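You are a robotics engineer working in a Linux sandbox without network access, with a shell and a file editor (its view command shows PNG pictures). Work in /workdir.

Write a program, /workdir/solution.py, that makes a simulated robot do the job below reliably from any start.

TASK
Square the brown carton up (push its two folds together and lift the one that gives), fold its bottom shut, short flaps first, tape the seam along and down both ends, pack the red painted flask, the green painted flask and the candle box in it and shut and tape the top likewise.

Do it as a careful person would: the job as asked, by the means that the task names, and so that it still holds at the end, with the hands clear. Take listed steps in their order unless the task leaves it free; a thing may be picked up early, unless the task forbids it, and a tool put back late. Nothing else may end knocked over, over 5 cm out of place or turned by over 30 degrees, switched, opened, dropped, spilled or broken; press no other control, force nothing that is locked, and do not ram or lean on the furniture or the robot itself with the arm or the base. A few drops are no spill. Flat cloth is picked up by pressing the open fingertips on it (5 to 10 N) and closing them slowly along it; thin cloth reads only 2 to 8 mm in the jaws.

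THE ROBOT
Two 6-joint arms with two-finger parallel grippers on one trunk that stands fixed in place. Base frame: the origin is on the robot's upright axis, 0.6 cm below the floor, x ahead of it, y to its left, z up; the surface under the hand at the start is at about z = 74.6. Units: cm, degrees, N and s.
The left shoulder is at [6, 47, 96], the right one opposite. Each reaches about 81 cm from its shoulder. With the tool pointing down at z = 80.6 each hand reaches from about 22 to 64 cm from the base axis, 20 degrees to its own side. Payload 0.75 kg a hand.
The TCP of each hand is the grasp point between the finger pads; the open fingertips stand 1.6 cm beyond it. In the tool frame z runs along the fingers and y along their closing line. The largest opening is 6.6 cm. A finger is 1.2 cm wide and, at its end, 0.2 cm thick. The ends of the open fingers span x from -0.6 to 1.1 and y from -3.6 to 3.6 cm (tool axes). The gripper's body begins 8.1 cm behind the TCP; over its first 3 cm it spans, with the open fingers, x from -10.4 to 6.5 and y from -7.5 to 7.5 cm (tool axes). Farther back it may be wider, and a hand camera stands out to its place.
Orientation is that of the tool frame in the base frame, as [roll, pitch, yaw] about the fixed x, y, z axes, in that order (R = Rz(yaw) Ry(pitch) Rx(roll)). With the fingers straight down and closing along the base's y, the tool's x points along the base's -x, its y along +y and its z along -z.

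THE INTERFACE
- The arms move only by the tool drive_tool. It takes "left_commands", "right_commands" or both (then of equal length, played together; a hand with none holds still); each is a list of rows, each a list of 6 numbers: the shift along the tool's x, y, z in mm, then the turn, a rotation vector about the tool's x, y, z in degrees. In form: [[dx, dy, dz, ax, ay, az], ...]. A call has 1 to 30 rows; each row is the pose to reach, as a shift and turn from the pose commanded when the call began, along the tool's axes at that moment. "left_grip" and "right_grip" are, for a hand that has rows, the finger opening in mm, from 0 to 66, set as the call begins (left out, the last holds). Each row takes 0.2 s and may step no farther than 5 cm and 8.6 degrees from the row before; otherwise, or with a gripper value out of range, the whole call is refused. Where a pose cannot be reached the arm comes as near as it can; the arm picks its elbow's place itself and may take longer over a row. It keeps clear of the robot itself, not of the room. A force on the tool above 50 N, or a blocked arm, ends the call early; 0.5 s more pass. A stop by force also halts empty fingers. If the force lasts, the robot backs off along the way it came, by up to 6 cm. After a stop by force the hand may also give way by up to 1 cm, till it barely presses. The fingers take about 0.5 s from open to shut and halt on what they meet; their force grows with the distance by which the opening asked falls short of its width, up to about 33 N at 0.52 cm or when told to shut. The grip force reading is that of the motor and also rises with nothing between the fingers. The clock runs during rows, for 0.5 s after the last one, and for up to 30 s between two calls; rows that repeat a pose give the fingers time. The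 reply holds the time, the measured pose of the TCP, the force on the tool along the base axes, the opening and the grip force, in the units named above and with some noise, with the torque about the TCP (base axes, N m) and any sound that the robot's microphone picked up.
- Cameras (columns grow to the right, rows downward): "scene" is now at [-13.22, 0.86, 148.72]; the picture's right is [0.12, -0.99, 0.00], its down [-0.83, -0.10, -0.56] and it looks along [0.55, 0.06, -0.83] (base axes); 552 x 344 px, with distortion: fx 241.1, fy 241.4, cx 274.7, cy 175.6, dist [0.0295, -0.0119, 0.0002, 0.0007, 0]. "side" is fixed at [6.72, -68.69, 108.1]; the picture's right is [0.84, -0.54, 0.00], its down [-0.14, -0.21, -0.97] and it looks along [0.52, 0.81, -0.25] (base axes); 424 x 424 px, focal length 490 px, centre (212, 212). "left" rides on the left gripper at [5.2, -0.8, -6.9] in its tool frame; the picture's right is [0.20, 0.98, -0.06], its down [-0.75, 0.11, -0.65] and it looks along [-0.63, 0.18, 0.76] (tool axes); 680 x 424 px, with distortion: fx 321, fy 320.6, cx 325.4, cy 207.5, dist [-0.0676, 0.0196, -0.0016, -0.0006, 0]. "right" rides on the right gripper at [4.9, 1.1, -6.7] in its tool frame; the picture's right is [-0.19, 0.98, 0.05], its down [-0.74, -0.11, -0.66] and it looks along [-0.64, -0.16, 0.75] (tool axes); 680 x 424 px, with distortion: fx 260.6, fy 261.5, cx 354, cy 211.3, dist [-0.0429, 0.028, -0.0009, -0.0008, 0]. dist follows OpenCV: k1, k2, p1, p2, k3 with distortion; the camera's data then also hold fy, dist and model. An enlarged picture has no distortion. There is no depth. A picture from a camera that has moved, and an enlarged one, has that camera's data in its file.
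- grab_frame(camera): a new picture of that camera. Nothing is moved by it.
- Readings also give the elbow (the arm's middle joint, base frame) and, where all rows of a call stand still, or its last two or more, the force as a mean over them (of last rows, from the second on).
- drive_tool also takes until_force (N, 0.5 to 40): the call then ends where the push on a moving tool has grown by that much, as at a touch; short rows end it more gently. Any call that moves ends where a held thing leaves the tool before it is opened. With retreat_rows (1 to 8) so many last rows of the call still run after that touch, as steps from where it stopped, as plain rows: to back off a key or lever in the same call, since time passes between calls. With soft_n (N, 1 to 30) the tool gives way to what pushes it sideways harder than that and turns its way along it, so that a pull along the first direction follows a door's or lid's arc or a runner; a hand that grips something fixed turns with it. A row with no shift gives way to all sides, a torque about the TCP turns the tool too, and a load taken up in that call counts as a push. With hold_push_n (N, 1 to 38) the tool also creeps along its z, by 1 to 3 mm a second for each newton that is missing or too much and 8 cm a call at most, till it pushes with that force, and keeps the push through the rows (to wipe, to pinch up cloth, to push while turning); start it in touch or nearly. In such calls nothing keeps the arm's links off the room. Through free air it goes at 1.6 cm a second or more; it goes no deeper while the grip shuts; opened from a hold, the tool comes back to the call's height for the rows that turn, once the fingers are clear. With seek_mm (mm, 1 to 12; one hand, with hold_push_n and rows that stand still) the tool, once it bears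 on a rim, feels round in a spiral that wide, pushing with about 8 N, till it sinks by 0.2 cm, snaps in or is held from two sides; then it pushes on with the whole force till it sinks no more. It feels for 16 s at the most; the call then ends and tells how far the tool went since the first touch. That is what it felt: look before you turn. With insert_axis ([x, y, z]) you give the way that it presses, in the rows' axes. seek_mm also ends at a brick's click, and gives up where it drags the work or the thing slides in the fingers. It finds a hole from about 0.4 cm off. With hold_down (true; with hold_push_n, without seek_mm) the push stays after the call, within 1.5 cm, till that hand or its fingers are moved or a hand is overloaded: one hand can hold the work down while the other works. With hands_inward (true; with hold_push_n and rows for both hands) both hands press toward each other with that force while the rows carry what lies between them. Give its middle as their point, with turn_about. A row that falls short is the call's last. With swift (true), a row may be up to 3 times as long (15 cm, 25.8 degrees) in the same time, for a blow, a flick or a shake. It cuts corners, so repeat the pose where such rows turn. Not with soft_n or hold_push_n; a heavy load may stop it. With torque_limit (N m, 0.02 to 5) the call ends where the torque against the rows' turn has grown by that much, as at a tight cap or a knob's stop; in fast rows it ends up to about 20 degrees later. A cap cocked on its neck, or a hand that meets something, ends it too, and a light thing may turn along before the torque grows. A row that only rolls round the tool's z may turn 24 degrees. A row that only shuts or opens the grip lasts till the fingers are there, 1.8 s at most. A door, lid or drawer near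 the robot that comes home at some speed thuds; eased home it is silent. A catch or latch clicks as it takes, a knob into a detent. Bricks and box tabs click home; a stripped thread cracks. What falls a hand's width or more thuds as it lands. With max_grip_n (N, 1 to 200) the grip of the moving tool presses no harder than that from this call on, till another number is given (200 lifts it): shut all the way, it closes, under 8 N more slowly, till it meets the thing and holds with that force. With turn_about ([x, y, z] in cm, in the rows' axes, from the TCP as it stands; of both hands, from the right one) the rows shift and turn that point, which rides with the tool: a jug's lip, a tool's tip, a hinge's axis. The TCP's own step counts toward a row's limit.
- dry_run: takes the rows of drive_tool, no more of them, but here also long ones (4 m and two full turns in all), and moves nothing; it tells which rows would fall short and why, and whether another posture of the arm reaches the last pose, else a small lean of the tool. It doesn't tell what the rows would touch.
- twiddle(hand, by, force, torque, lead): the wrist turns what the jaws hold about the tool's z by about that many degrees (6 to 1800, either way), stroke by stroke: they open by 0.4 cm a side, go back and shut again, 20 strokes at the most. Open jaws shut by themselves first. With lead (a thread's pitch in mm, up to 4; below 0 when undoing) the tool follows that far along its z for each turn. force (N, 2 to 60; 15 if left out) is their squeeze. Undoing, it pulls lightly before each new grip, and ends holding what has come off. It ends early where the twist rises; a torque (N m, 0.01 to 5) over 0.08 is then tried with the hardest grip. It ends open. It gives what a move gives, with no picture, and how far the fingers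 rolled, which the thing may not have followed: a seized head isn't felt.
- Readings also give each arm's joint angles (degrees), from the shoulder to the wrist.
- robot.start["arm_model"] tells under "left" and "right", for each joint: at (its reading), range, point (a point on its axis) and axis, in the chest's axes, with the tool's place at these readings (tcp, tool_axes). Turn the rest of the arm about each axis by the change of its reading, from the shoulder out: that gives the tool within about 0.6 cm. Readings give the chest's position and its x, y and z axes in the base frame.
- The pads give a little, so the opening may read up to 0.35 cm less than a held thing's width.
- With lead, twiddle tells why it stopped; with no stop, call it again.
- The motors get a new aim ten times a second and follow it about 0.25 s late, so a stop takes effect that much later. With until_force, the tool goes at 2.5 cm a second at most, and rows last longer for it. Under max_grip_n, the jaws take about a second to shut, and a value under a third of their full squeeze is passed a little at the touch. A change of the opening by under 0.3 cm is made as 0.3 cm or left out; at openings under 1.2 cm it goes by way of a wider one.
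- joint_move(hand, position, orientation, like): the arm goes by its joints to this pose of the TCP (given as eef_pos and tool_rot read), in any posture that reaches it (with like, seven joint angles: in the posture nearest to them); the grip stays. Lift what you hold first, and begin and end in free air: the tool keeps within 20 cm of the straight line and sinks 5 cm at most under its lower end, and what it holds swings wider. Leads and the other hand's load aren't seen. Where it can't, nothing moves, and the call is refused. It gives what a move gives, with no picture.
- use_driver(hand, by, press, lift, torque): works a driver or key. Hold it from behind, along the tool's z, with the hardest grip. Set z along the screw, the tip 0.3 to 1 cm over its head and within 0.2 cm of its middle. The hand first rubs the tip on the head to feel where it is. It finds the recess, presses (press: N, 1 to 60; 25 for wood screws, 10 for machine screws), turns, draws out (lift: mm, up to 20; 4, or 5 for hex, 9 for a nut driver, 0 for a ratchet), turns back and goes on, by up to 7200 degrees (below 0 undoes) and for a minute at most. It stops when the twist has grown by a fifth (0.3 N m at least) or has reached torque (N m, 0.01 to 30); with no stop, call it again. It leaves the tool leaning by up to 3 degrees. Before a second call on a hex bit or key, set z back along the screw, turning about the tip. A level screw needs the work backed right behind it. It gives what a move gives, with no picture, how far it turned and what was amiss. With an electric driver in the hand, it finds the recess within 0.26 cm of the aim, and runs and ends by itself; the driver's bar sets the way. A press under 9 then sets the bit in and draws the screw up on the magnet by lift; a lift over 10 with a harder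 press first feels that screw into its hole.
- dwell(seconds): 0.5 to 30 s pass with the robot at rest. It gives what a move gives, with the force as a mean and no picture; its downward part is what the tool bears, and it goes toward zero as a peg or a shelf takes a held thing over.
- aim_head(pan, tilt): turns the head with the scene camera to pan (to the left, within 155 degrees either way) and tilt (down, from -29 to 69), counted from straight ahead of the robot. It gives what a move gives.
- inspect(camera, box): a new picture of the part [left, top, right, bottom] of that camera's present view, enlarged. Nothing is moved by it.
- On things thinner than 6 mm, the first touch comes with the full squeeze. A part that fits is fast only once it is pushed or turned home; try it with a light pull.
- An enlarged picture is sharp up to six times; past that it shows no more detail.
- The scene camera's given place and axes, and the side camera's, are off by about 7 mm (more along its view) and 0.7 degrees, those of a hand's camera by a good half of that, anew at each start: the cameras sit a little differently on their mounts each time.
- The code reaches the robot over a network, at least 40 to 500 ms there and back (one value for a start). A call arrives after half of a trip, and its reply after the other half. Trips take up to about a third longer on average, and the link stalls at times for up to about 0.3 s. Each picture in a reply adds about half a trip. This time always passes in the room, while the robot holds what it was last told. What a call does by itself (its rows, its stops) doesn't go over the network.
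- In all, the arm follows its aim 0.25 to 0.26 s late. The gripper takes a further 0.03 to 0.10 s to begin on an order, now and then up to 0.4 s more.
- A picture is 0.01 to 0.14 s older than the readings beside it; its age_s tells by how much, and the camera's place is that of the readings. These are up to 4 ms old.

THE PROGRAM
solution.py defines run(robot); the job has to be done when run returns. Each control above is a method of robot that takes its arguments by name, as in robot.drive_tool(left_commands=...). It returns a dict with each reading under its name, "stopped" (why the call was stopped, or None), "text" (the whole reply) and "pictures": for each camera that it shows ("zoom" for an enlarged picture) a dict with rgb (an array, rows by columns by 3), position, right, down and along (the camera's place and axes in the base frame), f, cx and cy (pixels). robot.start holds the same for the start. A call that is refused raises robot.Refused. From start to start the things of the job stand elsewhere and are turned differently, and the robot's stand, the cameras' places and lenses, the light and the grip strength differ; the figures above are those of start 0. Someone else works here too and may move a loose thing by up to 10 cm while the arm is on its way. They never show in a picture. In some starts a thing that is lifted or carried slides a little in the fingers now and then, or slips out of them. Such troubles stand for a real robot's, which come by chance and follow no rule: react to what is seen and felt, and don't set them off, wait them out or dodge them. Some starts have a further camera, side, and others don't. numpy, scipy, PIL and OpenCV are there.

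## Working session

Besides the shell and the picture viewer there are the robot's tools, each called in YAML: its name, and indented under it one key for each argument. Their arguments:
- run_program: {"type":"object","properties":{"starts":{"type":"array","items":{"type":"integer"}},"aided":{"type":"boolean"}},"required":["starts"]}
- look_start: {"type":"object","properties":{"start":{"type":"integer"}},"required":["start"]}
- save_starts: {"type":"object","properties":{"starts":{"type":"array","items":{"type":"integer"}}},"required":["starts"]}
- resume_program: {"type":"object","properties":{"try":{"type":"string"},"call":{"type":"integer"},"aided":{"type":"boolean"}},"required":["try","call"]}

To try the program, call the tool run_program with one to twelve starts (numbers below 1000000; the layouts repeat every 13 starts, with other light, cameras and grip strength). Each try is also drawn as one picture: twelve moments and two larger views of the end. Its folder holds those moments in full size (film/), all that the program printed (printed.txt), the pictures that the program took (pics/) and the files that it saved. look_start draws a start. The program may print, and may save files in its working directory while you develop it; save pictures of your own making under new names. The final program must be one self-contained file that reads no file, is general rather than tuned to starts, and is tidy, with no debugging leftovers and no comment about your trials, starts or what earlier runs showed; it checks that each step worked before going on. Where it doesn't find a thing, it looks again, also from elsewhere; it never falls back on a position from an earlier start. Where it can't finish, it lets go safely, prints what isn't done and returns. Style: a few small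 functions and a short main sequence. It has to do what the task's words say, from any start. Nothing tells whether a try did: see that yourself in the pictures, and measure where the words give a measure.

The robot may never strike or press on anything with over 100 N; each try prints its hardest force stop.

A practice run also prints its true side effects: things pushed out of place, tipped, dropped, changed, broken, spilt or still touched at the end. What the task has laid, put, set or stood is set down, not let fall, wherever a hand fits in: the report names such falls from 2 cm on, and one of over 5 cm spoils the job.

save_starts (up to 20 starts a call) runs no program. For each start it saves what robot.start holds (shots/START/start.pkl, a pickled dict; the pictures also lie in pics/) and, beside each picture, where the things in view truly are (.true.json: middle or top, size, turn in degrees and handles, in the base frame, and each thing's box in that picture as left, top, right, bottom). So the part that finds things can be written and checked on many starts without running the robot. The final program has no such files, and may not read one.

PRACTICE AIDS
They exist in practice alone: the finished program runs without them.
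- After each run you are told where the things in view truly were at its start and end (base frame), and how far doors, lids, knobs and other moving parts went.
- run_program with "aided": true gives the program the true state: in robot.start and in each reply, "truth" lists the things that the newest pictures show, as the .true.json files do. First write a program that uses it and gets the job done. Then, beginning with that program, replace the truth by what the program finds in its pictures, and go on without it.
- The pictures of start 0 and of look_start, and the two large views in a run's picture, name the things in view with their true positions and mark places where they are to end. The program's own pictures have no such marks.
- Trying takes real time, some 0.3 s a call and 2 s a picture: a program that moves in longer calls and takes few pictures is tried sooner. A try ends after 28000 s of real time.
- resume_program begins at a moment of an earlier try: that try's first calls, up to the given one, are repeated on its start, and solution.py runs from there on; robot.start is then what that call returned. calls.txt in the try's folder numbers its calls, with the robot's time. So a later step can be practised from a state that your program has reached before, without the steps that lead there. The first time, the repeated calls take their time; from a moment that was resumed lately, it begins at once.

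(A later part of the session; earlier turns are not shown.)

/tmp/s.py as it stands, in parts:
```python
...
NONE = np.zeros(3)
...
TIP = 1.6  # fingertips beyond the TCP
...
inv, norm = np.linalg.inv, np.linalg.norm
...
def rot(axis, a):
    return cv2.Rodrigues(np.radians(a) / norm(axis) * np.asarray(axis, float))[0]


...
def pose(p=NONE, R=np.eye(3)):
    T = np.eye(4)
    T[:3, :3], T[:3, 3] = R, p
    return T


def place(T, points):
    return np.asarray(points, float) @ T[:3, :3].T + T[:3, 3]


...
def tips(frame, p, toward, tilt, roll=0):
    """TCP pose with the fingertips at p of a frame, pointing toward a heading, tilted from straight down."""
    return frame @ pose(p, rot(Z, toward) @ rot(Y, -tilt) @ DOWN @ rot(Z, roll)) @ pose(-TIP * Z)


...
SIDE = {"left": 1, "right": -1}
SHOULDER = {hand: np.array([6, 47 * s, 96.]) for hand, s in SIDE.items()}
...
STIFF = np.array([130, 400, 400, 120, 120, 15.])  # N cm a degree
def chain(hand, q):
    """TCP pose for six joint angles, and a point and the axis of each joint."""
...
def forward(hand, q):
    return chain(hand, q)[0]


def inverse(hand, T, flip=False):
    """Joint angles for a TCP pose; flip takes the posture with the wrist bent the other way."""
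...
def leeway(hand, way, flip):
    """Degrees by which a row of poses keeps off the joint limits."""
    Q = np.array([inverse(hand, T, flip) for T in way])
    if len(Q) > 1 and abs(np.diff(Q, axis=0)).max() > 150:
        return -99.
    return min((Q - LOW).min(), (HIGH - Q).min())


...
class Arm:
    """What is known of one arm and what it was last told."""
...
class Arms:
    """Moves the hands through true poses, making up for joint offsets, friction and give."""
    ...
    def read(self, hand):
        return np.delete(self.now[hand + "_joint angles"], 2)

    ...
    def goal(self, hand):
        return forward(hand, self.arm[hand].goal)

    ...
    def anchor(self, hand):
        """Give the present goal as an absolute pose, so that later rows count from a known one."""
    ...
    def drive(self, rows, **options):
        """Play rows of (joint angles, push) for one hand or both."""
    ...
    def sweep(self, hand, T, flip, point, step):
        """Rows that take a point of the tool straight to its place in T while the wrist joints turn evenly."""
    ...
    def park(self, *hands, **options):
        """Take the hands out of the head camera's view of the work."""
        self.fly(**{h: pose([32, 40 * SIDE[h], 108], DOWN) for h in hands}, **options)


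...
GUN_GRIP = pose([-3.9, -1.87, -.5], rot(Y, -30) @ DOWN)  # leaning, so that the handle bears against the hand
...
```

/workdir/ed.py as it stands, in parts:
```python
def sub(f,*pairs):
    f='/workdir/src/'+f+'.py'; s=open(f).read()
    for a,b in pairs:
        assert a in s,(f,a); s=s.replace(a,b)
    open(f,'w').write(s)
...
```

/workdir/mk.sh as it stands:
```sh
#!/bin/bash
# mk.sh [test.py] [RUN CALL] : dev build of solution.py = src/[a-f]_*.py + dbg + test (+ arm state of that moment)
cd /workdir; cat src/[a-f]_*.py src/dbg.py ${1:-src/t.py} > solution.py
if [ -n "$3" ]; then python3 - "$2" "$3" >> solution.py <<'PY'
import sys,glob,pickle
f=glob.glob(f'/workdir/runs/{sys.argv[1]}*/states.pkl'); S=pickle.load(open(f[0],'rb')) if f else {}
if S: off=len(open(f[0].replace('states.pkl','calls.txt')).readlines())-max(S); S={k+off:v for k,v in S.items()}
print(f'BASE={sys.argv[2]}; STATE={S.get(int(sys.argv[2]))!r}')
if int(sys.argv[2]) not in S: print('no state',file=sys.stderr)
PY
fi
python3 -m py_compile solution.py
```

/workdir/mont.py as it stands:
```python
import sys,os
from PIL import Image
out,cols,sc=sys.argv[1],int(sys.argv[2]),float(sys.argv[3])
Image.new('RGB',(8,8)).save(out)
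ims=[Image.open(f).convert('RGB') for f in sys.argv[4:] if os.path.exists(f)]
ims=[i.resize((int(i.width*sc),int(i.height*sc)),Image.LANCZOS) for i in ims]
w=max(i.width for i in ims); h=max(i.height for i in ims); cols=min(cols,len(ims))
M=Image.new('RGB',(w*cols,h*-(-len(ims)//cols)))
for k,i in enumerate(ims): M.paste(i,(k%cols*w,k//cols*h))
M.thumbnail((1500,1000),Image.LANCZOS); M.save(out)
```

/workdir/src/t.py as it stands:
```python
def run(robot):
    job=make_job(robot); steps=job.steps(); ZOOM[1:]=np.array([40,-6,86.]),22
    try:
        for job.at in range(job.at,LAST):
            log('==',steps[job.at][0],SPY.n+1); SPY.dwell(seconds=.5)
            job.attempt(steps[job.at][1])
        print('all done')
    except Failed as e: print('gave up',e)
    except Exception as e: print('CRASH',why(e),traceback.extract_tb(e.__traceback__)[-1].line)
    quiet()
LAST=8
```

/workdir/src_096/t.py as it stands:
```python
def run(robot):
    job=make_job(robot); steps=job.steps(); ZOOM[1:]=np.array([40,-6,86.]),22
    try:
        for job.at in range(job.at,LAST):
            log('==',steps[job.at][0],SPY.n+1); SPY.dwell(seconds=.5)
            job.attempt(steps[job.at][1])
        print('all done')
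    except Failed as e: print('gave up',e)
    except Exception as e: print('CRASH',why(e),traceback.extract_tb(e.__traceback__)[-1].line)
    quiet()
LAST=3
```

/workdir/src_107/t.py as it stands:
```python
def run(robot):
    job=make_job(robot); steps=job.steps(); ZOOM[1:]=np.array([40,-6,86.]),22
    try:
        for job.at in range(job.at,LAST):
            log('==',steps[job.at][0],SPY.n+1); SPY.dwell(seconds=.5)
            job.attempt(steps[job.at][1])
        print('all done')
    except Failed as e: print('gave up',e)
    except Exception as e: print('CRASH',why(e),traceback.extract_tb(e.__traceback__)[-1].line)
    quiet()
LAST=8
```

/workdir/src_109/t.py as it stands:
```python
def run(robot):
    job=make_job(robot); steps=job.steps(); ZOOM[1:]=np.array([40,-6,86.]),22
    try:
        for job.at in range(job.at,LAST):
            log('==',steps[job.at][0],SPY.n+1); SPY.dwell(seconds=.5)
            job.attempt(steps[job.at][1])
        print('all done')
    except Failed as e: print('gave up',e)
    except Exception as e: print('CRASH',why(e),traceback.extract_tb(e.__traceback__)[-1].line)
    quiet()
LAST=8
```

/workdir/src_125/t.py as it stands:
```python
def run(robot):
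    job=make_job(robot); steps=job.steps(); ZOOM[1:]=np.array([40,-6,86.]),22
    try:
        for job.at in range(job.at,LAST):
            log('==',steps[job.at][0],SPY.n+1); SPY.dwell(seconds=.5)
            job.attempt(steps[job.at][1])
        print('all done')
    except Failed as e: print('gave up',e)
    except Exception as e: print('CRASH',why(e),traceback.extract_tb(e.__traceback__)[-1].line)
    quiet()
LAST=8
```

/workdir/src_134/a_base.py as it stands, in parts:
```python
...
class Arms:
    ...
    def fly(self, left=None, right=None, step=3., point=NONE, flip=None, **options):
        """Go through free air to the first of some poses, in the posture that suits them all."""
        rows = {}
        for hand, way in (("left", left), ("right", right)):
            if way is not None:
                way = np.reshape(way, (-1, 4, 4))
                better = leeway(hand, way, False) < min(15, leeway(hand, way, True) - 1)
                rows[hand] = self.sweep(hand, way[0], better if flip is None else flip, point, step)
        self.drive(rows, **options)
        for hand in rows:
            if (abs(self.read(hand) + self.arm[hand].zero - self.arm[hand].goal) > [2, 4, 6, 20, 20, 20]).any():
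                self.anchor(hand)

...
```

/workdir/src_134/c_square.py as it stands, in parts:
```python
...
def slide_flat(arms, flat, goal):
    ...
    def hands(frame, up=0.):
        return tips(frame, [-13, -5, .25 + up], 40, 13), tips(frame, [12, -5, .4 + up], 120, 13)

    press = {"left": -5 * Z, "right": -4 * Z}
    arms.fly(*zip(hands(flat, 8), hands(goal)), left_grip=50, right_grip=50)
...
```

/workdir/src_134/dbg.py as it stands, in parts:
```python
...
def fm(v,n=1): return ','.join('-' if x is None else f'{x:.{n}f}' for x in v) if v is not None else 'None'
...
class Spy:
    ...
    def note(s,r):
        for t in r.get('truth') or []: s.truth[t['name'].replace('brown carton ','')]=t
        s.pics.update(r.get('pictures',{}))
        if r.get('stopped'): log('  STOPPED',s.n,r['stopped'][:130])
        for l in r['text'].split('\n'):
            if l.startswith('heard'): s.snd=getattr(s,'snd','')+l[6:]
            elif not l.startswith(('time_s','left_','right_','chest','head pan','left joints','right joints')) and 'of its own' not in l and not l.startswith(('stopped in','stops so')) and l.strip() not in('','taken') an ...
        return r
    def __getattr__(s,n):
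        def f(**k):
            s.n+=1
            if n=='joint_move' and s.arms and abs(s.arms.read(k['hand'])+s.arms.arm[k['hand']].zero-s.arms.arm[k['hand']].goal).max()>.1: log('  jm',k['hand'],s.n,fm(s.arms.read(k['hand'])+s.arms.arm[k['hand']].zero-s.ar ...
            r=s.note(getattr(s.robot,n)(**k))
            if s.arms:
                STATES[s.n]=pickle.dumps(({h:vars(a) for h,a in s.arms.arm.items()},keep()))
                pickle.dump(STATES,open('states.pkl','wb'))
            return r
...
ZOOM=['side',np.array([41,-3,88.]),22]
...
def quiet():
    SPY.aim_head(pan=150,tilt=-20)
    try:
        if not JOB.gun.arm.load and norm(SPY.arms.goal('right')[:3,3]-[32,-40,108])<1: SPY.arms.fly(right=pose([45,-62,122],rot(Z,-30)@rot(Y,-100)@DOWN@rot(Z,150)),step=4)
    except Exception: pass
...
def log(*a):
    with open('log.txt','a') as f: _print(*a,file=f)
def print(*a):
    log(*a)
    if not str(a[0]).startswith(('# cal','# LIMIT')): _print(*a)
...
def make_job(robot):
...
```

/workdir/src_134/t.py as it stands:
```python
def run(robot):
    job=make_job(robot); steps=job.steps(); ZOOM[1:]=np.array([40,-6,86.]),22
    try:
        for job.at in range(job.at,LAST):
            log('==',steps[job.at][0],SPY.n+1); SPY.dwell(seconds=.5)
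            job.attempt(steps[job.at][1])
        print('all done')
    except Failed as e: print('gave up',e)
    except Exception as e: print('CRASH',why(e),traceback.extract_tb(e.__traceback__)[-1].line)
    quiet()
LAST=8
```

run_program:
  starts: [137]
  aided: true

```text
start 137: the program ran to its end; ended at 65 s after 43 calls; force stops 0; side effects: none; picture: runs/143_start137/film.png
truly, at the start (base frame, cm): brown carton middle [39.1, -0.7, 73.3], turned -103.0 degrees; red painted flask middle [29.8, 24.0, 75.2], turned 99.0 degrees; brown carton inside top [35.2, 0.2, 81.0], turned -103.0 degrees; green painted flask middle [37.6, 24.7, 75.2], turned -76.0 degrees; candle box middle [44.9, 27.3, 75.1], turned 88.0 degrees; brown carton back wall middle [35.8, -15.3, 74.2], turned to 178.0 degrees (shut 90.0, open 0.0); brown carton back bottom flap middle [27.7, -13.5, 74.2], turned to 0.0 degrees (shut 90.0, open 0.0); brown carton front bottom flap middle [30.9, 1.1, 73.3], turned to 0.0 degrees (shut 90.0, open 0.0); brown carton left wall middle [39.6, 1.8, 74.0], turned to 2.0 degrees (shut 90.0, open 0.0); brown carton left bottom flap middle [31.8, 3.5, 74.0], turned to 0.0 degrees (shut 90.0, open 0.0); brown carton right wall middle [35.3, -17.8, 73.6], turned to 2.0 degrees (shut 90.0, open 0.0); brown carton right bottom flap middle [27.5, -16.0, 73.6], turned to -0.0 degrees (shut 90.0, open 0.0); brown carton back top flap middle [44.0, -17.1, 74.2], turned to 0.0 degrees (shut 90.0, open 0.0); brown carton front top flap middle [47.3, -2.5, 73.3], turned to 0.0 degrees (shut 90.0, open 0.0); brown carton left top flap middle [47.4, 0.0, 74.0], turned to 0.0 degrees (shut 90.0, open 0.0); brown carton right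 top flap middle [43.1, -19.5, 73.6], turned to -0.0 degrees (shut 90.0, open 0.0)
truly, at the end (base frame, cm): brown carton middle [39.1, -0.7, 73.3], turned -103.0 degrees; red painted flask middle [29.8, 24.0, 75.2], turned 99.0 degrees; brown carton inside top [35.2, 0.2, 81.0], turned -103.0 degrees; green painted flask middle [37.6, 24.7, 75.2], turned -76.0 degrees; candle box middle [44.9, 27.3, 75.1], turned 88.0 degrees; brown carton back bottom flap middle [27.7, -13.5, 74.2], turned to 0.0 degrees (shut 90.0, open 0.0); brown carton back wall middle [35.8, -15.3, 74.2], turned to 178.0 degrees (shut 90.0, open 0.0); brown carton right bottom flap middle [27.5, -16.0, 73.6], turned to -0.0 degrees (shut 90.0, open 0.0); brown carton right wall middle [35.3, -17.8, 73.6], turned to 2.0 degrees (shut 90.0, open 0.0); order tray middle [37.8, 25.8, 73.9], turned -78.0 degrees; brown carton back top flap middle [44.0, -17.1, 74.2], turned to 0.0 degrees (shut 90.0, open 0.0); brown carton left bottom flap middle [31.8, 3.5, 74.0], turned to 0.0 degrees (shut 90.0, open 0.0); brown carton right top flap middle [43.1, -19.5, 73.6], turned to -0.0 degrees (shut 90.0, open 0.0); brown carton left wall middle [39.6, 1.8, 74.0], turned to 2.0 degrees (shut 90.0, open 0.0); checked cloth middle [53.1, 54.8, 75.2], its own corners [[59.8, 55.4, 76.2], [59.7, 47.8, 73.3], [60.0, 49.8, 76.0], [47.5, 64.9, 73.2]], 22% lying open; brown carton front top flap middle [47.3, -2.5, 73.3], turned to 0.0 degrees (shut 90.0, open 0.0)
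truly, parts that move: brown carton back wall turns from 90 (shut) to 0 (open) degrees: 178 at the start, 178 to 178 on the way, 178 at the end; brown carton back bottom flap turns from 90 (shut) to 0 (open) degrees: 0 at the start, 0 to 0 on the way, 0 at the end; brown carton front bottom flap turns from 90 (shut) to 0 (open) degrees: 0 at the start, 0 to 0 on the way, 0 at the end; brown carton left wall turns from 90 (shut) to 0 (open) degrees: 2 at the start, 2 to 2 on the way, 2 at the end; brown carton left bottom flap turns from 90 (shut) to 0 (open) degrees: 0 at the start, 0 to 0 on the way, 0 at the end; brown carton right wall turns from 90 (shut) to 0 (open) degrees: 2 at the start, 2 to 2 on the way, 2 at the end; brown carton right bottom flap turns from 90 (shut) to 0 (open) degrees: -0 at the start, -0 to -0 on the way, -0 at the end; brown carton back top flap turns from 90 (shut) to 0 (open) degrees: 0 at the start, 0 to 0 on the way, 0 at the end
0 1 ok 0,1,0,1,-0,-1
0 -1 ok -0,1,1,-2,1,2
0.03 1 ok 0,1,-0,0,-0,0
0.03 -1 ok -0,1,1,-1,0,0
-0.1 1 ok 0,1,-0,-1,-0,1
-0.1 -1 ok 0,1,1,1,0,-1
0.2 1 ok 0,1,0,2,-0,-1
0.2 -1 ok -0,0,1,0,1,-0
-0.3 1 ok 0,0,0,-0,0,0
-0.3 -1 ok 0,0,1,2,0,-2
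0.5 1 ok 0,0,0,-1,-0,1
0.5 -1 ok 0,0,1,0,-0,-0
-0.7 1 ok 0,0,0,-0,-0,0
-0.7 -1 ok 0,0,2,-1,0,1
1 1 ok 0,0,0,-0,-0,1
1 -1 ok 0,0,1,0,0,-0
-1.3 1 ok 0,0,0,1,-0,-0
-1.3 -1 ok -0,0,1,0,1,-0
```

```bash
cd /workdir && cat > solution.py <<'E'
def run(robot):
    print([l for l in robot.start['text'].split('\n') if 'right_joint' in l or 'reach' in l or 'right_eef' in l])
    robot.aim_head(pan=150,tilt=-20)
E
cat > /tmp/q.py <<'E'
import sys,glob,re; sys.path.insert(0,'/tmp')
from s import *
np.set_printoptions(precision=1,suppress=True)
A=Arms.__new__(Arms); A.arm={h:Arm(h) for h in SIDE}; arm=A.arm['right']; arm.goal=np.array([94.1,25.8,66.4,112.4,-61.6,31.8])
for yaw in 32,32-11.5:
  home=pose([46.9,-36.2,76],rot(Z,yaw))@GUN_GRIP
  T=pose([41,-41,109],home[:3,:3]); print(inverse('right',T),inverse('right',home))
  flip=abs(inverse('right',T)[3])>90
  for q,_ in A.sweep('right',T,flip,NONE,2.)[::4]: print(q,forward('right',q)[:3,3])
E
python3 /tmp/q.py
```

```text
[  1.5 -17.8 107.9  16.3  64.4 -34.2] [   3.5   25.8  131.2  105.2   14.3 -130.9]
[ 93.3  21.6  73.8 109.8 -58.2  30. ] [ 18.7  10.2 112.1]
[ 88.5   7.1  97.3  99.4 -44.6  22.9] [ 21.2   4.5 111.8]
[ 81.   -5.  113.7  89.  -31.   15.7] [ 23.7  -1.1 111.4]
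[ 70.8 -15.1 124.8  78.6 -17.3   8.6] [ 26.1  -6.8 111.1]
[ 58.4 -20.  131.7  68.3  -3.7   1.5] [ 29.  -11.9 108.2]
[ 44.5 -20.  135.5  57.9   9.9  -5.7] [ 32.  -17.3 103.1]
[ 30.5 -20.  135.4  47.5  23.5 -12.8] [ 34.6 -23.3 100.6]
[ 18.  -20.  130.   37.1  37.1 -20. ] [ 37.3 -29.2 101.5]
[  8.2 -20.  120.   26.7  50.7 -27.1] [ 39.6 -35.1 105.2]
[  1.5 -17.8 107.9  16.3  64.4 -34.2] [ 41. -41. 109.]
[  5.6 -19.2 109.2   8.5  61.2 -17.1] [   8.3   24.7  134.   143.1   10.1 -154.1]
[ 93.3  21.7  73.8 109.6 -58.3  30.5] [ 18.7  10.2 112.1]
[ 88.7   7.3  97.5  98.4 -45.   25.2] [ 21.2   4.5 111.8]
[ 81.3  -4.8 114.   87.1 -31.7  19.9] [ 23.7  -1.1 111.4]
[ 71.2 -15.  125.2  75.9 -18.5  14.6] [ 26.1  -6.8 111.1]
[ 59.  -20.  132.   64.6  -5.2   9.3] [ 29.  -11.9 108.3]
[ 45.5 -20.  135.8  53.4   8.1   4. ] [ 32.  -17.3 103. ]
[ 32.1 -20.  135.8  42.2  21.4  -1.2] [ 34.5 -23.3 100.2]
[ 20.4 -20.  130.5  30.9  34.6  -6.5] [ 37.2 -29.2 100.8]
[ 11.5 -20.  120.7  19.7  47.9 -11.8] [ 39.7 -35.1 104.4]
[  5.6 -19.2 109.2   8.5  61.2 -17.1] [ 41. -41. 109.]
```

resume_program:
  try: "134_start137"
  call: 206

```text
start 137: the program ran to its end; ended at 508 s after 1 calls; force stops 0; side effects: tape gun is still touched; picture: runs/144_start137/film.png
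truly, at the start (base frame, cm): brown carton middle [39.1, -0.7, 73.3], turned -103.0 degrees; red painted flask middle [29.8, 24.0, 75.2], turned 99.0 degrees; brown carton inside top [35.2, 0.2, 81.0], turned -103.0 degrees; green painted flask middle [37.6, 24.7, 75.2], turned -76.0 degrees; candle box middle [44.9, 27.3, 75.1], turned 88.0 degrees; brown carton back wall middle [35.8, -15.3, 74.2], turned to 178.0 degrees (shut 90.0, open 0.0); brown carton back bottom flap middle [27.7, -13.5, 74.2], turned to 0.0 degrees (shut 90.0, open 0.0); brown carton front bottom flap middle [30.9, 1.1, 73.3], turned to 0.0 degrees (shut 90.0, open 0.0); brown carton left wall middle [39.6, 1.8, 74.0], turned to 2.0 degrees (shut 90.0, open 0.0); brown carton left bottom flap middle [31.8, 3.5, 74.0], turned to 0.0 degrees (shut 90.0, open 0.0); brown carton right wall middle [35.3, -17.8, 73.6], turned to 2.0 degrees (shut 90.0, open 0.0); brown carton right bottom flap middle [27.5, -16.0, 73.6], turned to -0.0 degrees (shut 90.0, open 0.0); brown carton back top flap middle [44.0, -17.1, 74.2], turned to 0.0 degrees (shut 90.0, open 0.0); brown carton front top flap middle [47.3, -2.5, 73.3], turned to 0.0 degrees (shut 90.0, open 0.0); brown carton left top flap middle [47.4, 0.0, 74.0], turned to 0.0 degrees (shut 90.0, open 0.0); brown carton right top flap middle [43.1, -19.5, 73.6], turned to -0.0 degrees (shut 90.0, open 0.0)
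truly, at the end (base frame, cm): brown carton middle [45.0, 1.5, 85.3], turned 146.0 degrees; red painted flask middle [29.8, 24.0, 75.2], turned 99.0 degrees; brown carton inside top [40.7, -4.8, 89.2], turned 146.0 degrees; green painted flask middle [37.6, 24.7, 75.2], turned -76.0 degrees; candle box middle [44.9, 27.3, 75.1], turned 88.0 degrees; red tape gun middle [43.2, -37.9, 108.9], turned 31.0 degrees; order tray middle [37.8, 25.8, 73.9], turned -78.0 degrees; brown carton back bottom flap middle [38.2, -7.9, 89.8], turned to 90.3 degrees (shut 90.0, open 0.0); brown carton back wall middle [36.1, -11.0, 85.3], turned to 91.4 degrees (shut 90.0, open 0.0); brown carton left bottom flap middle [45.9, -8.3, 89.5], turned to 90.0 degrees (shut 90.0, open 0.0); brown carton left wall middle [49.0, -10.5, 85.3], turned to 88.6 degrees (shut 90.0, open 0.0); checked cloth middle [53.1, 54.8, 75.2], its own corners [[59.8, 55.4, 76.2], [59.7, 47.8, 73.3], [60.0, 49.8, 76.0], [47.5, 64.9, 73.2]], 22% lying open; brown carton front bottom flap middle [42.9, -1.7, 89.8], turned to 90.3 degrees (shut 90.0, open 0.0); brown carton back top flap middle [36.1, -10.9, 76.9], turned to 1.0 degrees (shut 90.0, open 0.0); brown carton left top flap middle [49.0, -10.5, 77.3], turned to 0.0 degrees (shut 90.0, open 0.0); brown carton right bottom flap middle [35.3, -1.2, 89.5], turned to 90.0 degrees (shut 90.0, open 0.0)
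truly, parts that move: brown carton back wall turns from 90 (shut) to 0 (open) degrees: 178 at the start, 91.4 to 178 on the way, 91.4 at the end; brown carton back bottom flap turns from 90 (shut) to 0 (open) degrees: 0 at the start, 0 to 90.3 on the way, 90.3 at the end; brown carton front bottom flap turns from 90 (shut) to 0 (open) degrees: 0 at the start, 0 to 90.3 on the way, 90.3 at the end; brown carton left wall turns from 90 (shut) to 0 (open) degrees: 2 at the start, 2 to 88.6 on the way, 88.6 at the end; brown carton left bottom flap turns from 90 (shut) to 0 (open) degrees: 0 at the start, 0 to 90 on the way, 90 at the end; brown carton right wall turns from 90 (shut) to 0 (open) degrees: 2 at the start, 2 to 88.6 on the way, 88.6 at the end; brown carton right bottom flap turns from 90 (shut) to 0 (open) degrees: -0 at the start, -0 to 90 on the way, 90 at the end; brown carton back top flap turns from 90 (shut) to 0 (open) degrees: 0 at the start, 0 to 1 on the way, 1 at the end
['right_eef_pos: [40.83, -41.45, 108.25]', 'right_joint angles: [0.8, -18.9, 0.0, 110.7, -163.3, -61.6, 145.0]']
```

```bash
cd /workdir && cat > src/t6.py <<'E'
def run(robot):
    job=make_job(robot); arms=job.arms; arm=arms.arm['right']; ZOOM[0]=None
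    Arm.command=lambda s,q: forward(s.hand,q)
    mid=np.array([53.5,-20,135.1,58.3,0,1.2]); dq=np.array([-3.3,0,1,-2.7,3.3,-1.5])
    arms.park(*SIDE)
    for e in .1,-.3,.6,-1,1.5:
        out=[]
        for d,gap in (0,0),(.3,0),(-.3,0),(.8,0),(-.8,0),(1.6,0),(0,1):
            way=[mid+k*dq+[0,0,0,0,d,0] for k in range(-4,5) if k or not gap]
            arm.goal=way[0]; arms.anchor('right'); T,p,a=chain('right',mid); n=np.cross(a[3],a[4])
            def cmd(s,q):
                T,p,a=chain('right',q); return pose(p[3],rot(n,e))@pose(-p[3])@T
            Arm.command=cmd
            try: arms.drive({'right':[(q,NONE) for q in way[1:]]}); r=''
            except Failed: r=re.findall(r'short.*',arms.now['text'])[0]
            except SPY.Refused: r='ref'
            Arm.command=lambda s,q: forward(s.hand,q)
            out.append(f"{r}{(arms.read('right')-way[-1])[3]:.0f}")
        print(e,out)
    quiet()
E
./mk.sh src/t6.py; grep -h ' jm ' runs/1[0-4]?_*/log.txt | tail -12
```

```text
  jm right 19 0.0,0.7,0.7,0.7,0.2,-1.1
  jm right 21 0.1,0.8,0.3,1.5,-0.4,-1.2
  jm right 23 -0.5,0.5,1.1,0.0,1.3,-0.3
  jm right 25 0.1,0.5,0.0,-0.2,0.2,0.3
  jm right 27 0.1,0.5,1.0,1.5,-0.6,-1.5
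  jm right 29 0.4,0.5,0.1,-0.8,-0.2,1.0
  jm right 31 0.5,0.5,0.8,0.5,0.9,-0.2
  jm right 33 0.2,0.5,0.0,-0.4,-0.4,0.5
  jm right 35 0.2,0.5,1.5,-1.0,-1.7,1.1
  jm right 37 0.5,0.5,0.2,-0.5,-0.4,0.9
  jm right 39 0.0,0.5,0.8,0.2,2.4,-0.2
  jm right 41 0.2,0.5,0.2,0.8,-0.1,-0.4
```

run_program:
  starts: [137]
  aided: true

```text
start 137: the program ran to its end; ended at 125 s after 77 calls; force stops 0; side effects: none; picture: runs/145_start137/film.png
truly, at the start (base frame, cm): brown carton middle [39.1, -0.7, 73.3], turned -103.0 degrees; red painted flask middle [29.8, 24.0, 75.2], turned 99.0 degrees; brown carton inside top [35.2, 0.2, 81.0], turned -103.0 degrees; green painted flask middle [37.6, 24.7, 75.2], turned -76.0 degrees; candle box middle [44.9, 27.3, 75.1], turned 88.0 degrees; brown carton back wall middle [35.8, -15.3, 74.2], turned to 178.0 degrees (shut 90.0, open 0.0); brown carton back bottom flap middle [27.7, -13.5, 74.2], turned to 0.0 degrees (shut 90.0, open 0.0); brown carton front bottom flap middle [30.9, 1.1, 73.3], turned to 0.0 degrees (shut 90.0, open 0.0); brown carton left wall middle [39.6, 1.8, 74.0], turned to 2.0 degrees (shut 90.0, open 0.0); brown carton left bottom flap middle [31.8, 3.5, 74.0], turned to 0.0 degrees (shut 90.0, open 0.0); brown carton right wall middle [35.3, -17.8, 73.6], turned to 2.0 degrees (shut 90.0, open 0.0); brown carton right bottom flap middle [27.5, -16.0, 73.6], turned to -0.0 degrees (shut 90.0, open 0.0); brown carton back top flap middle [44.0, -17.1, 74.2], turned to 0.0 degrees (shut 90.0, open 0.0); brown carton front top flap middle [47.3, -2.5, 73.3], turned to 0.0 degrees (shut 90.0, open 0.0); brown carton left top flap middle [47.4, 0.0, 74.0], turned to 0.0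 degrees (shut 90.0, open 0.0); brown carton right top flap middle [43.1, -19.5, 73.6], turned to -0.0 degrees (shut 90.0, open 0.0)
truly, at the end (base frame, cm): brown carton middle [39.1, -0.7, 73.3], turned -103.0 degrees; red painted flask middle [29.8, 24.0, 75.2], turned 99.0 degrees; brown carton inside top [35.2, 0.2, 81.0], turned -103.0 degrees; green painted flask middle [37.6, 24.7, 75.2], turned -76.0 degrees; candle box middle [44.9, 27.3, 75.1], turned 88.0 degrees; brown carton back bottom flap middle [27.7, -13.5, 74.2], turned to 0.0 degrees (shut 90.0, open 0.0); brown carton back wall middle [35.8, -15.3, 74.2], turned to 178.0 degrees (shut 90.0, open 0.0); brown carton right bottom flap middle [27.5, -16.0, 73.6], turned to -0.0 degrees (shut 90.0, open 0.0); brown carton right wall middle [35.3, -17.8, 73.6], turned to 2.0 degrees (shut 90.0, open 0.0); brown carton back top flap middle [44.0, -17.1, 74.2], turned to 0.0 degrees (shut 90.0, open 0.0); brown carton right top flap middle [43.1, -19.5, 73.6], turned to -0.0 degrees (shut 90.0, open 0.0); brown carton left bottom flap middle [31.8, 3.5, 74.0], turned to 0.0 degrees (shut 90.0, open 0.0); brown carton left wall middle [39.6, 1.8, 74.0], turned to 2.0 degrees (shut 90.0, open 0.0); order tray middle [37.8, 25.8, 73.9], turned -78.0 degrees; brown carton front top flap middle [47.3, -2.5, 73.3], turned to 0.0 degrees (shut 90.0, open 0.0); brown carton left top flap middle [47.4, 0.0, 74.0], turned to 0.0 degrees (shut 90.0, open 0.0)
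truly, parts that move: brown carton back wall turns from 90 (shut) to 0 (open) degrees: 178 at the start, 178 to 178 on the way, 178 at the end; brown carton back bottom flap turns from 90 (shut) to 0 (open) degrees: 0 at the start, 0 to 0 on the way, 0 at the end; brown carton front bottom flap turns from 90 (shut) to 0 (open) degrees: 0 at the start, 0 to 0 on the way, 0 at the end; brown carton left wall turns from 90 (shut) to 0 (open) degrees: 2 at the start, 2 to 2 on the way, 2 at the end; brown carton left bottom flap turns from 90 (shut) to 0 (open) degrees: 0 at the start, 0 to 0 on the way, 0 at the end; brown carton right wall turns from 90 (shut) to 0 (open) degrees: 2 at the start, 2 to 2 on the way, 2 at the end; brown carton right bottom flap turns from 90 (shut) to 0 (open) degrees: -0 at the start, -0 to -0 on the way, -0 at the end; brown carton back top flap turns from 90 (shut) to 0 (open) degrees: 0 at the start, 0 to 0 on the way, 0 at the end
the arm can't take that pose from this posture; short by 1.8 cm and 3.0 degrees)
  TXT 46 right hand out of reach, : row 4 (row 4: the arm can't take that pose from this posture; short by 0.9 cm and 2.0 degrees)
  TXT 48 right hand out of reach, : row 4 (row 4: the arm can't take that pose from this posture; short by 2.7 cm and 5.0 degrees)
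0.6 ['short by 2.2 cm and 4.0 degrees)6', '2', 'short by 0.4 cm and 1.0 degrees)1', '3', 'short by 1.8 cm and 3.0 degrees)3', 'short by 0.9 cm and 2.0 degrees)2', 'short by 2.7 cm and 5.0 degrees)-0']
  TXT 50 right hand out of reach, : row 4 (row 4: the arm can't take that pose from this posture; short by 0.3 cm and 1.0 degrees)
  TXT 52 right hand out of reach, : row 5 (row 5: the arm can't take that pose from this posture; short by 1.8 cm and 4.0 degrees)
  TXT 54 right hand out of reach, : row 4 (row 4: the arm can't take that pose from this posture; short by 0.5 cm and 1.0 degrees)
  TXT 58 right hand out of reach, : row 5 (row 5: the arm can't take that pose from this posture; short by 1.9 cm and 4.0 degrees)
  TXT 60 right hand out of reach, : row 4 (row 4: the arm can't take that pose from this posture; short by 1.6 cm and 3.0 degrees)
  TXT 62 right hand out of reach, : row 4 (row 4: the arm can't take that pose from this posture; short by 2.1 cm and 4.0 degrees)
-1 ['short by 0.3 cm and 1.0 degrees)23', 'short by 1.8 cm and 4.0 degrees)20', 'short by 0.5 cm and 1.0 degrees)24', '-3', 'short by 1.9 cm and 4.0 degrees)30', 'short by 1.6 cm and 3.0 degrees)24', 'short by 2.1 cm and 4.0 degrees)24']
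  TXT 64 right hand out of reach, : row 4 (row 4: the arm can't take that pose from this posture; short by 0.6 cm and 1.0 degrees)
  TXT 70 right hand out of reach, : row 4 (row 4: the arm can't take that pose from this posture; short by 0.8 cm and 1.0 degrees)
  TXT 72 right hand out of reach, : row 5 (row 5: the arm can't take that pose from this posture; short by 1.7 cm and 3.0 degrees)
  TXT 74 right hand out of reach, : row 4 (row 4: the arm can't take that pose from this posture; short by 0.7 cm and 1.0 degrees)
  TXT 76 right hand out of reach, : row 4 (row 4: the arm can't take that pose from this posture; short by 2.6 cm and 5.0 degrees)
1.5 ['short by 0.6 cm and 1.0 degrees)-14', 'short by 0.6 cm and 1.0 degrees)-5', 'short by 0.4 cm and 1.0 degrees)-12', 'short by 0.8 cm and 1.0 degrees)-12', 'short by 1.7 cm and 3.0 degrees)-18', 'short by 0.7 cm and 1.0 degrees)-22', 'short by 2.6 cm and 5.0 degrees)-14']
```

```bash
cd /workdir && head -c 1200 runs/145_start137/printed.txt | grep -v TXT; python3 - <<'E'
exec(open('ed.py').read())
sub('a_base',('''                rows[hand] = self.sweep(hand, way[0], better if flip is None else flip, point, step)
''','''                rows[hand] = self.sweep(hand, way[0], better if flip is None else flip, point, step)
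                if rows[hand][-1][0][4] * self.arm[hand].goal[4] < 0:  # only exact rows pass the straight wrist
                    with suppress(self.robot.Refused):
                        self.anchor(hand)
'''))
sub('dbg',('''            if n=='joint_move' and s.arms and abs(s.arms.read(k['hand'])+s.arms.arm[k['hand']].zero-s.arms.arm[k['hand']].goal).max()>.1: log('  jm',k['hand'],s.n,fm(s.arms.read(k['hand'])+s.arms.arm[k['hand']].zero-s.arms.arm[k['hand']].goal))
            r=s.note(getattr(s.robot,n)(**k))
''','''            try: r=s.note(getattr(s.robot,n)(**k))
            except s.Refused as e:
                s.n-=1
                if n=='joint_move': print('  jm refused',s.n,str(e)[:80])
                raise
            if n=='joint_move' and s.arms: h=k['hand']; log('  jm',h,s.n,fm(s.arms.read(h)+s.arms.arm[h].zero-s.arms.arm[h].goal),'moved',fm(np.delete(r[h+'_joint angles'],2)-s.arms.read(h)),'other %.1f'%max(abs(np.delete(r[o+'_joint angles'],2)-s.arms.read(o)).max() for o in SIDE if o!=h))
'''))
E
./mk.sh src/t.py
```

```text
0.1 ['1', '3', '1', '1', '1', '-2', '2']
-0.3 ['-1', '-1', 'short by 2.0 cm and 4.0 degrees)21', '-3', '-2', '-2', '1']
0.6 ['short by 2.2 cm and 4.0 degrees)6', '2', 'short by 0.4 cm and 1.0 degrees)1', '3', 'short by 1.8 cm and 3.0 degrees)3', 'short by 0.9 cm and 2.0 degrees)2', 'short by 2.7 cm and 5.0 degrees)-0']
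```

run_program:
  starts: [137,147]
  aided: true

```text
start 137: the program ran to its end; ended at 1094 s after 541 calls; force stops 0; side effects: none; picture: runs/146_start137/film.png
truly, at the start (base frame, cm): brown carton middle [39.1, -0.7, 73.3], turned -103.0 degrees; red painted flask middle [29.8, 24.0, 75.2], turned 99.0 degrees; brown carton inside top [35.2, 0.2, 81.0], turned -103.0 degrees; green painted flask middle [37.6, 24.7, 75.2], turned -76.0 degrees; candle box middle [44.9, 27.3, 75.1], turned 88.0 degrees; brown carton back wall middle [35.8, -15.3, 74.2], turned to 178.0 degrees (shut 90.0, open 0.0); brown carton back bottom flap middle [27.7, -13.5, 74.2], turned to 0.0 degrees (shut 90.0, open 0.0); brown carton front bottom flap middle [30.9, 1.1, 73.3], turned to 0.0 degrees (shut 90.0, open 0.0); brown carton left wall middle [39.6, 1.8, 74.0], turned to 2.0 degrees (shut 90.0, open 0.0); brown carton left bottom flap middle [31.8, 3.5, 74.0], turned to 0.0 degrees (shut 90.0, open 0.0); brown carton right wall middle [35.3, -17.8, 73.6], turned to 2.0 degrees (shut 90.0, open 0.0); brown carton right bottom flap middle [27.5, -16.0, 73.6], turned to -0.0 degrees (shut 90.0, open 0.0); brown carton back top flap middle [44.0, -17.1, 74.2], turned to 0.0 degrees (shut 90.0, open 0.0); brown carton front top flap middle [47.3, -2.5, 73.3], turned to 0.0 degrees (shut 90.0, open 0.0); brown carton left top flap middle [47.4, 0.0, 74.0], turned to 0.0 degrees (shut 90.0, open 0.0); brown carton right top flap middle [43.1, -19.5, 73.6], turned to -0.0 degrees (shut 90.0, open 0.0)
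truly, at the end (base frame, cm): brown carton middle [45.4, 3.0, 77.9], turned -37.0 degrees; red painted flask middle [47.0, -7.0, 75.5], turned -119.0 degrees; brown carton inside top [40.8, -3.1, 73.9], turned -37.0 degrees; green painted flask middle [40.5, -2.6, 75.2], turned -125.0 degrees; candle box middle [41.8, -5.8, 77.9], turned -119.0 degrees; order tray middle [37.3, 25.3, 73.9], turned -78.0 degrees; checked cloth middle [53.1, 54.8, 75.2], its own corners [[59.8, 55.4, 76.2], [59.7, 47.8, 73.3], [60.0, 49.8, 76.0], [47.5, 64.9, 73.2]], 22% lying open
truly, parts that move: brown carton back wall turns from 90 (shut) to 0 (open) degrees: 178 at the start, 45 to 178 on the way, 92.5 at the end; brown carton back bottom flap turns from 90 (shut) to 0 (open) degrees: 0 at the start, -11.6 to 90.3 on the way, 90 at the end; brown carton front bottom flap turns from 90 (shut) to 0 (open) degrees: 0 at the start, -1.5 to 90.5 on the way, 90 at the end; brown carton left wall turns from 90 (shut) to 0 (open) degrees: 2 at the start, 2 to 135 on the way, 87.5 at the end; brown carton left bottom flap turns from 90 (shut) to 0 (open) degrees: 0 at the start, 0 to 95.5 on the way, 89.7 at the end; brown carton right wall turns from 90 (shut) to 0 (open) degrees: 2 at the start, 2 to 135 on the way, 87.5 at the end; brown carton right bottom flap turns from 90 (shut) to 0 (open) degrees: -0 at the start, -0.1 to 94.3 on the way, 89.7 at the end; brown carton back top flap turns from 90 (shut) to 0 (open) degrees: 0 at the start, -99.6 to 90.4 on the way, 90.3 at the end
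all done

start 147: the program ran to its end; ended at 268 s after 125 calls; force stops 4, the hardest at 52 N; side effects: none; picture: runs/146_start147/film.png
truly, at the start (base frame, cm): brown carton middle [39.0, -6.2, 73.9], turned -105.0 degrees; red painted flask middle [34.0, 25.3, 75.7], turned 82.0 degrees; brown carton inside top [35.1, -5.2, 81.6], turned -105.0 degrees; green painted flask middle [41.3, 22.8, 75.7], turned -95.0 degrees; candle box middle [48.1, 21.1, 75.9], turned 86.0 degrees; brown carton left bottom flap middle [31.9, -1.7, 74.6], turned to 0.0 degrees (shut 90.0, open 0.0); brown carton front bottom flap middle [30.9, -4.1, 73.9], turned to 0.0 degrees (shut 90.0, open 0.0); brown carton back bottom flap middle [27.0, -18.6, 74.8], turned to 0.0 degrees (shut 90.0, open 0.0); order tray middle [41.4, 21.7, 74.6], turned -103.0 degrees; brown carton left wall middle [39.6, -3.8, 74.6], turned to 2.0 degrees (shut 90.0, open 0.0); brown carton back wall middle [35.2, -20.7, 74.8], turned to 178.0 degrees (shut 90.0, open 0.0); brown carton left top flap middle [47.3, -5.8, 74.6], turned to 0.0 degrees (shut 90.0, open 0.0); brown carton front top flap middle [47.1, -8.3, 73.9], turned to 0.0 degrees (shut 90.0, open 0.0); brown carton back top flap middle [43.3, -22.8, 74.8], turned to 0.0 degrees (shut 90.0, open 0.0)
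truly, at the end (base frame, cm): red painted flask middle [34.0, 25.3, 75.7], turned 82.0 degrees; brown carton inside top [35.6, -3.9, 81.6], turned -105.0 degrees; green painted flask middle [41.3, 22.8, 75.7], turned -95.0 degrees; candle box middle [48.1, 21.1, 75.9], turned 86.0 degrees; order tray middle [41.4, 21.7, 74.6], turned -103.0 degrees; checked cloth middle [58.3, 49.1, 75.8], its own corners [[65.0, 49.1, 76.8], [64.2, 41.5, 73.9], [64.7, 43.5, 76.6], [53.6, 59.7, 73.8]], 22% lying open
truly, parts that move: brown carton left bottom flap turns from 90 (shut) to 0 (open) degrees: 0 at the start, 0 to 0.4 on the way, 0.4 at the end; brown carton front bottom flap turns from 90 (shut) to 0 (open) degrees: 0 at the start, -0.1 to 0 on the way, -0 at the end; brown carton back bottom flap turns from 90 (shut) to 0 (open) degrees: 0 at the start, 0 to 0.6 on the way, 0.5 at the end; brown carton left wall turns from 90 (shut) to 0 (open) degrees: 2 at the start, 2 to 2 on the way, 2 at the end; brown carton back wall turns from 90 (shut) to 0 (open) degrees: 178 at the start, 178 to 178 on the way, 178 at the end; brown carton left top flap turns from 90 (shut) to 0 (open) degrees: 0 at the start, 0 to 0 on the way, 0 at the end; brown carton front top flap turns from 90 (shut) to 0 (open) degrees: 0 at the start, 0 to 0 on the way, 0 at the end; brown carton back top flap turns from 90 (shut) to 0 (open) degrees: 0 at the start, 0 to 0 on the way, 0 at the end
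FAILED 65 square>slide_flat>move>drive>drive stopped in row 5 (right hand): the force on the tool passed its limit 
Trying again at 171 s: stopped in row 5 (right hand): the force on the tool passed its limit at 50 N (the readings are from after the stop); the commanded pose is now the measured one.
FAILED 81 square>slide_flat>move>drive>drive stopped in row 5 (right hand): the force on the tool passed its limit 
Trying again at 200 s: stopped in row 5 (right hand): the force on the tool passed its limit at 52 N (the readings are from after the stop); the commanded pose is now the measured one.
FAILED 97 square>slide_flat>move>drive>drive stopped in row 8 (right hand): the force on the tool passed its limit 
Trying again at 229 s: stopped in row 8 (right hand): the force on the tool passed its limit at 50 N (the readings are from after the stop); the commanded pose is now the measured one.
FAILED 113 square>slide_flat>move>drive>drive stopped in row 6 (right hand): the force on the tool passed its limit 
gave up stopped in row 6 (right hand): the force on the tool passed its limit at 51 N (the readings are from after the stop); the commanded pose is now the measured one
```

```bash
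cd /workdir && head -14 runs/146_start147/log.txt | cut -c1-200; grep -E ' jm |^short 90|^reseat' runs/146_start137/log.txt | cut -c1-140; ls runs/146_start147/d*.jpg | head -8; python3 mont.py /tmp/a.png 3 .9 $(ls runs/146_start147/d*.jpg | head -3)
```

```text
== find the carton 6
# carton [9] 37.6,-13.4,75.2 -105 (2,-4) s0.89
# cal 0.7,0.8,0.8,0.9,0.9 dq -2.0,-0.6,0.5,3.3,1.1,0.2 0.7,0.3,-0.4,-0.1,-2.5,1.1
== square it up 58
# carton [60] 37.7,-13.1,74.3 -103 (1.14) s1.00
  STOPPED 65 stopped in row 5 (right hand): the force on the tool passed its limit at 50 N (the readings are from after the stop); the commande
FAILED 65 square>slide_flat>move>drive>drive stopped in row 5 (right hand): the force on the tool passed its limit 
failed [66] C 39.0,-6.1,74.2 -104.0 2 W2 b0,0,0,0 t0,0,0,0 l0.7,-0.3,0.7 r-4.8,0.5,0.1  
  jm left 67 0.0,0.0,0.0,0.0,0.0,0.0 moved 0.0,0.0,0.0,0.0,0.1,-0.1 other 0.2
  jm right 69 0.0,0.0,0.0,0.0,0.0,0.0 moved 0.0,0.0,0.0,0.0,0.0,0.1 other 0.0
Trying again at 171 s: stopped in row 5 (right hand): the force on the tool passed its limit at 50 N (the readings are from after the stop); the commanded pose is now the measured one.
# carton [76] 37.8,-12.9,74.3 -105 (1.14) s0.99
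  STOPPED 81 stopped in row 5 (right hand): the force on the tool passed its limit at 52 N (the readings are from after the stop); the commande
FAILED 81 square>slide_flat>move>drive>drive stopped in row 5 (right hand): the force on the tool passed its limit 
reseat [134] C 45.4,1.3,85.3 145.0 90 b23,23,0,0 l-0.0,-0.0,-0.3 r-0.0,-0.0,-0.3 
short 90 [136] C 45.9,0.7,85.3 142.0 90 W87 b94,94,-2,-2 t0,0,0,0 l0.1,-0.2,0.0 r0.3,-0.4,-0.5 
  jm left 148 -0.1,-0.1,0.1,0.3,0.1,-0.4 moved 0.0,0.0,-0.4,0.2,0.0,-0.3 other 0.0
  jm left 162 -0.1,-0.0,0.1,-0.2,0.1,-0.1 moved 0.0,0.0,-0.1,0.0,-0.1,0.0 other 0.0
  jm right 174 -0.0,0.8,-0.1,-0.3,0.1,-0.1 moved 0.0,0.0,0.0,0.0,0.0,0.0 other 0.0
  jm right 180 0.0,-0.0,-0.2,-0.8,-0.3,0.6 moved -0.1,0.0,0.0,0.0,0.0,0.0 other 0.0
  jm right 205 0.3,-0.0,-0.2,-0.2,-0.5,-0.0 moved 0.0,0.0,0.0,0.0,0.0,0.0 other 0.0
  jm right 221 0.1,-0.2,-0.2,-0.3,0.1,0.3 moved 0.0,0.0,-0.1,0.1,0.0,0.0 other 0.0
  jm right 224 0.2,-0.8,0.3,-0.3,-0.5,0.5 moved -0.1,-0.1,-0.4,-0.2,0.1,-0.3 other 0.0
  jm right 230 -0.4,0.2,-0.1,-0.7,-0.7,0.3 moved 0.1,-0.3,0.0,0.0,0.3,0.0 other 0.0
  jm right 242 -0.3,-0.1,0.3,0.0,-0.3,-0.4 moved 0.1,-0.2,0.0,0.0,0.4,0.2 other 0.0
  jm right 257 -0.0,0.6,-0.7,-0.2,-0.1,0.3 moved 0.0,-0.8,0.6,-0.2,0.1,0.0 other 0.0
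reseat [432] t22,24,0,-50 l-0.1,0.1,-0.4 r-0.1,-0.2,-0.3 
short 90 [434] t98,94,0,-50 l-0.1,0.1,-0.3 r0.3,-0.5,-0.5 
  jm right 453 -0.0,-0.1,0.2,0.2,0.1,-0.2 moved 0.0,0.0,0.0,0.1,0.0,-0.1 other 0.0
  jm right 467 -0.0,-0.2,-0.0,-0.1,0.1,0.2 moved 0.0,0.0,0.1,0.1,0.0,0.0 other 0.0
  jm right 473 0.3,0.5,0.1,-0.2,-0.2,-0.1 moved -0.1,0.0,-0.2,0.1,0.3,-0.2 other 0.0
  jm right 479 -0.2,0.1,-0.3,-0.6,-0.3,0.6 moved 0.0,0.0,0.1,0.5,0.1,-0.4 other 0.0
  jm right 505 0.0,0.3,-0.7,-0.8,0.3,0.4 moved 0.0,-0.2,0.0,-0.2,0.0,0.2 other 0.0
  jm right 522 0.1,0.4,0.0,-0.5,0.2,0.2 moved -0.1,-0.2,-0.1,0.1,0.0,0.0 other 0.0
  jm right 525 0.3,-0.7,-0.0,-0.2,-0.4,0.3 moved -0.3,0.0,-0.2,-0.1,0.3,-0.3 other 0.0
  jm right 531 -0.4,-0.2,0.0,-1.2,-0.6,0.8 moved 0.0,0.0,0.0,-0.2,0.0,0.4 other 0.0
runs/146_start147/d0009s.jpg
runs/146_start147/d0060s.jpg
runs/146_start147/d0066.jpg
runs/146_start147/d0076s.jpg
runs/146_start147/d0082.jpg
runs/146_start147/d0092s.jpg
runs/146_start147/d0098.jpg
runs/146_start147/d0108s.jpg
```

View /tmp/a.png

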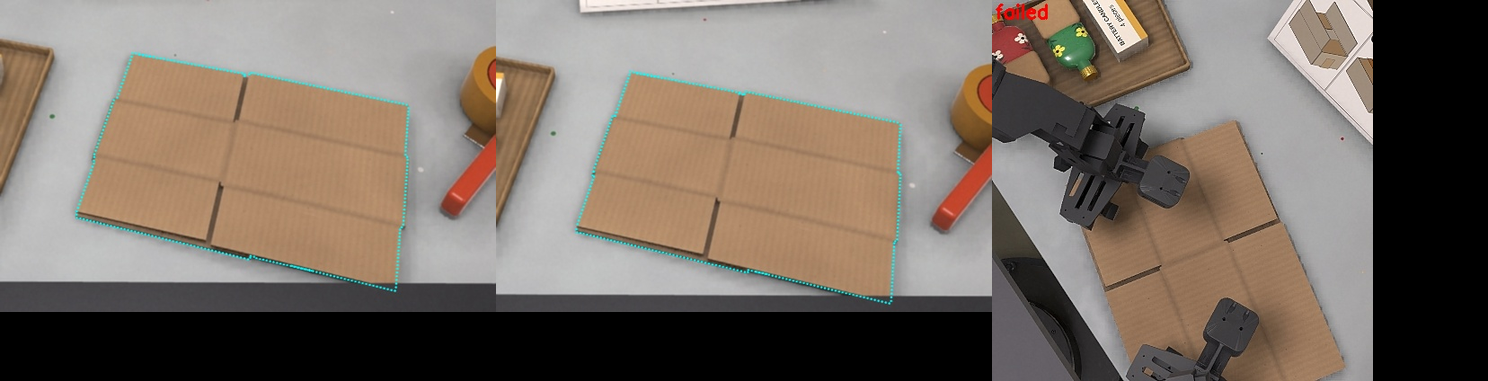

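```bash
cd /workdir && cat > /tmp/q.py <<'E'
import sys,glob,re; sys.path.insert(0,'/tmp')
from s import *
np.set_printoptions(precision=2,suppress=True)
def ratio(h,T):
    q=inverse(h,T); _,p,a=chain(h,q); J=np.cross(a,place(T,TIP*Z)-p); C=np.radians((J.T/STIFF)@J)
    u=place(T,TIP*Z)-SHOULDER[h]; u[2]=0; r=norm(u); u/=r
    return f"{C[2]@u/C[2,2]:.2f}/{C[2]@np.cross(Z,u)/C[2,2]:.2f} k{1/C[2,2]:.0f} m{leeway(h,[T],False):.0f} e{q[2]:.0f}", r
for x,y,a in (37.7,-13,-103),(35.6,-8.6,-90),(36,-18,-105),(40,-12,-90),(46,-12,-90),(52,-10,-78):
    f=pose([x,y,74.3],rot(Z,a))
    print(x,y,a,'L',ratio('left',tips(f,[-13,-5,.25],40,13))[0],'R%.0f'%ratio('right',tips(f,[12,-5,.4],120,0))[1],[ratio('right',tips(f,[12,-5,.4],120,t))[0] for t in (13,0,-13,-25)])
E
python3 /tmp/q.py
```

```text
37.7 -13 -103 L 0.67/0.00 k6 m25 e80 R34 ['1.19/0.13 k15 m45 e133', '1.06/-0.00 k16 m47 e124', '0.73/0.02 k16 m41 e114', '0.42/0.08 k15 m34 e103']
35.6 -8.6 -90 L 0.78/-0.01 k7 m33 e97 R36 ['1.13/0.08 k13 m49 e129', '0.98/-0.00 k14 m44 e118', '0.68/0.02 k14 m38 e107', '0.40/0.05 k13 m31 e96']
36 -18 -105 L 0.60/0.00 k5 m18 e66 R29 ['1.39/0.19 k21 m35 e143', '1.25/-0.00 k22 m44 e134', '0.80/0.02 k22 m47 e124', '0.37/0.10 k20 m40 e115']
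40 -12 -90 L 0.68/-0.01 k6 m25 e81 R37 ['1.11/0.04 k12 m48 e127', '0.95/-0.00 k13 m43 e116', '0.66/0.01 k14 m37 e104', '0.39/0.02 k13 m29 e92']
46 -12 -90 L 0.62/-0.00 k5 m20 e69 R42 ['0.96/0.01 k10 m42 e116', '0.82/-0.00 k11 m37 e104', '0.59/0.00 k11 m30 e90', '0.38/0.01 k10 m22 e76']
52 -10 -78 L 0.58/-0.00 k5 m16 e62 R50 ['0.76/-0.02 k7 m32 e95', '0.65/-0.00 k7 m26 e80', '0.49/-0.01 k7 m16 e62', '0.33/-0.02 k7 m3 e39']
```

```bash
cd /workdir && python3 - <<'E'
exec(open('ed.py').read())
sub('c_square',('''        return tips(frame, [-13, -5, .25 + up], 40, 13), tips(frame, [12, -5, .4 + up], 120, 13)

''','''        return tips(frame, [-13, -5, .25 + up], 40, 13), tips(frame, [12, -5, .4 + up], 110, lean)

    lean = np.interp(flat[0, 3], [38, 52], [-22, 0])  # near the shoulder, fingers that point ahead would dig in
'''))
E
./mk.sh src/t.py 146_start147 58
```

```text
(no output)
```

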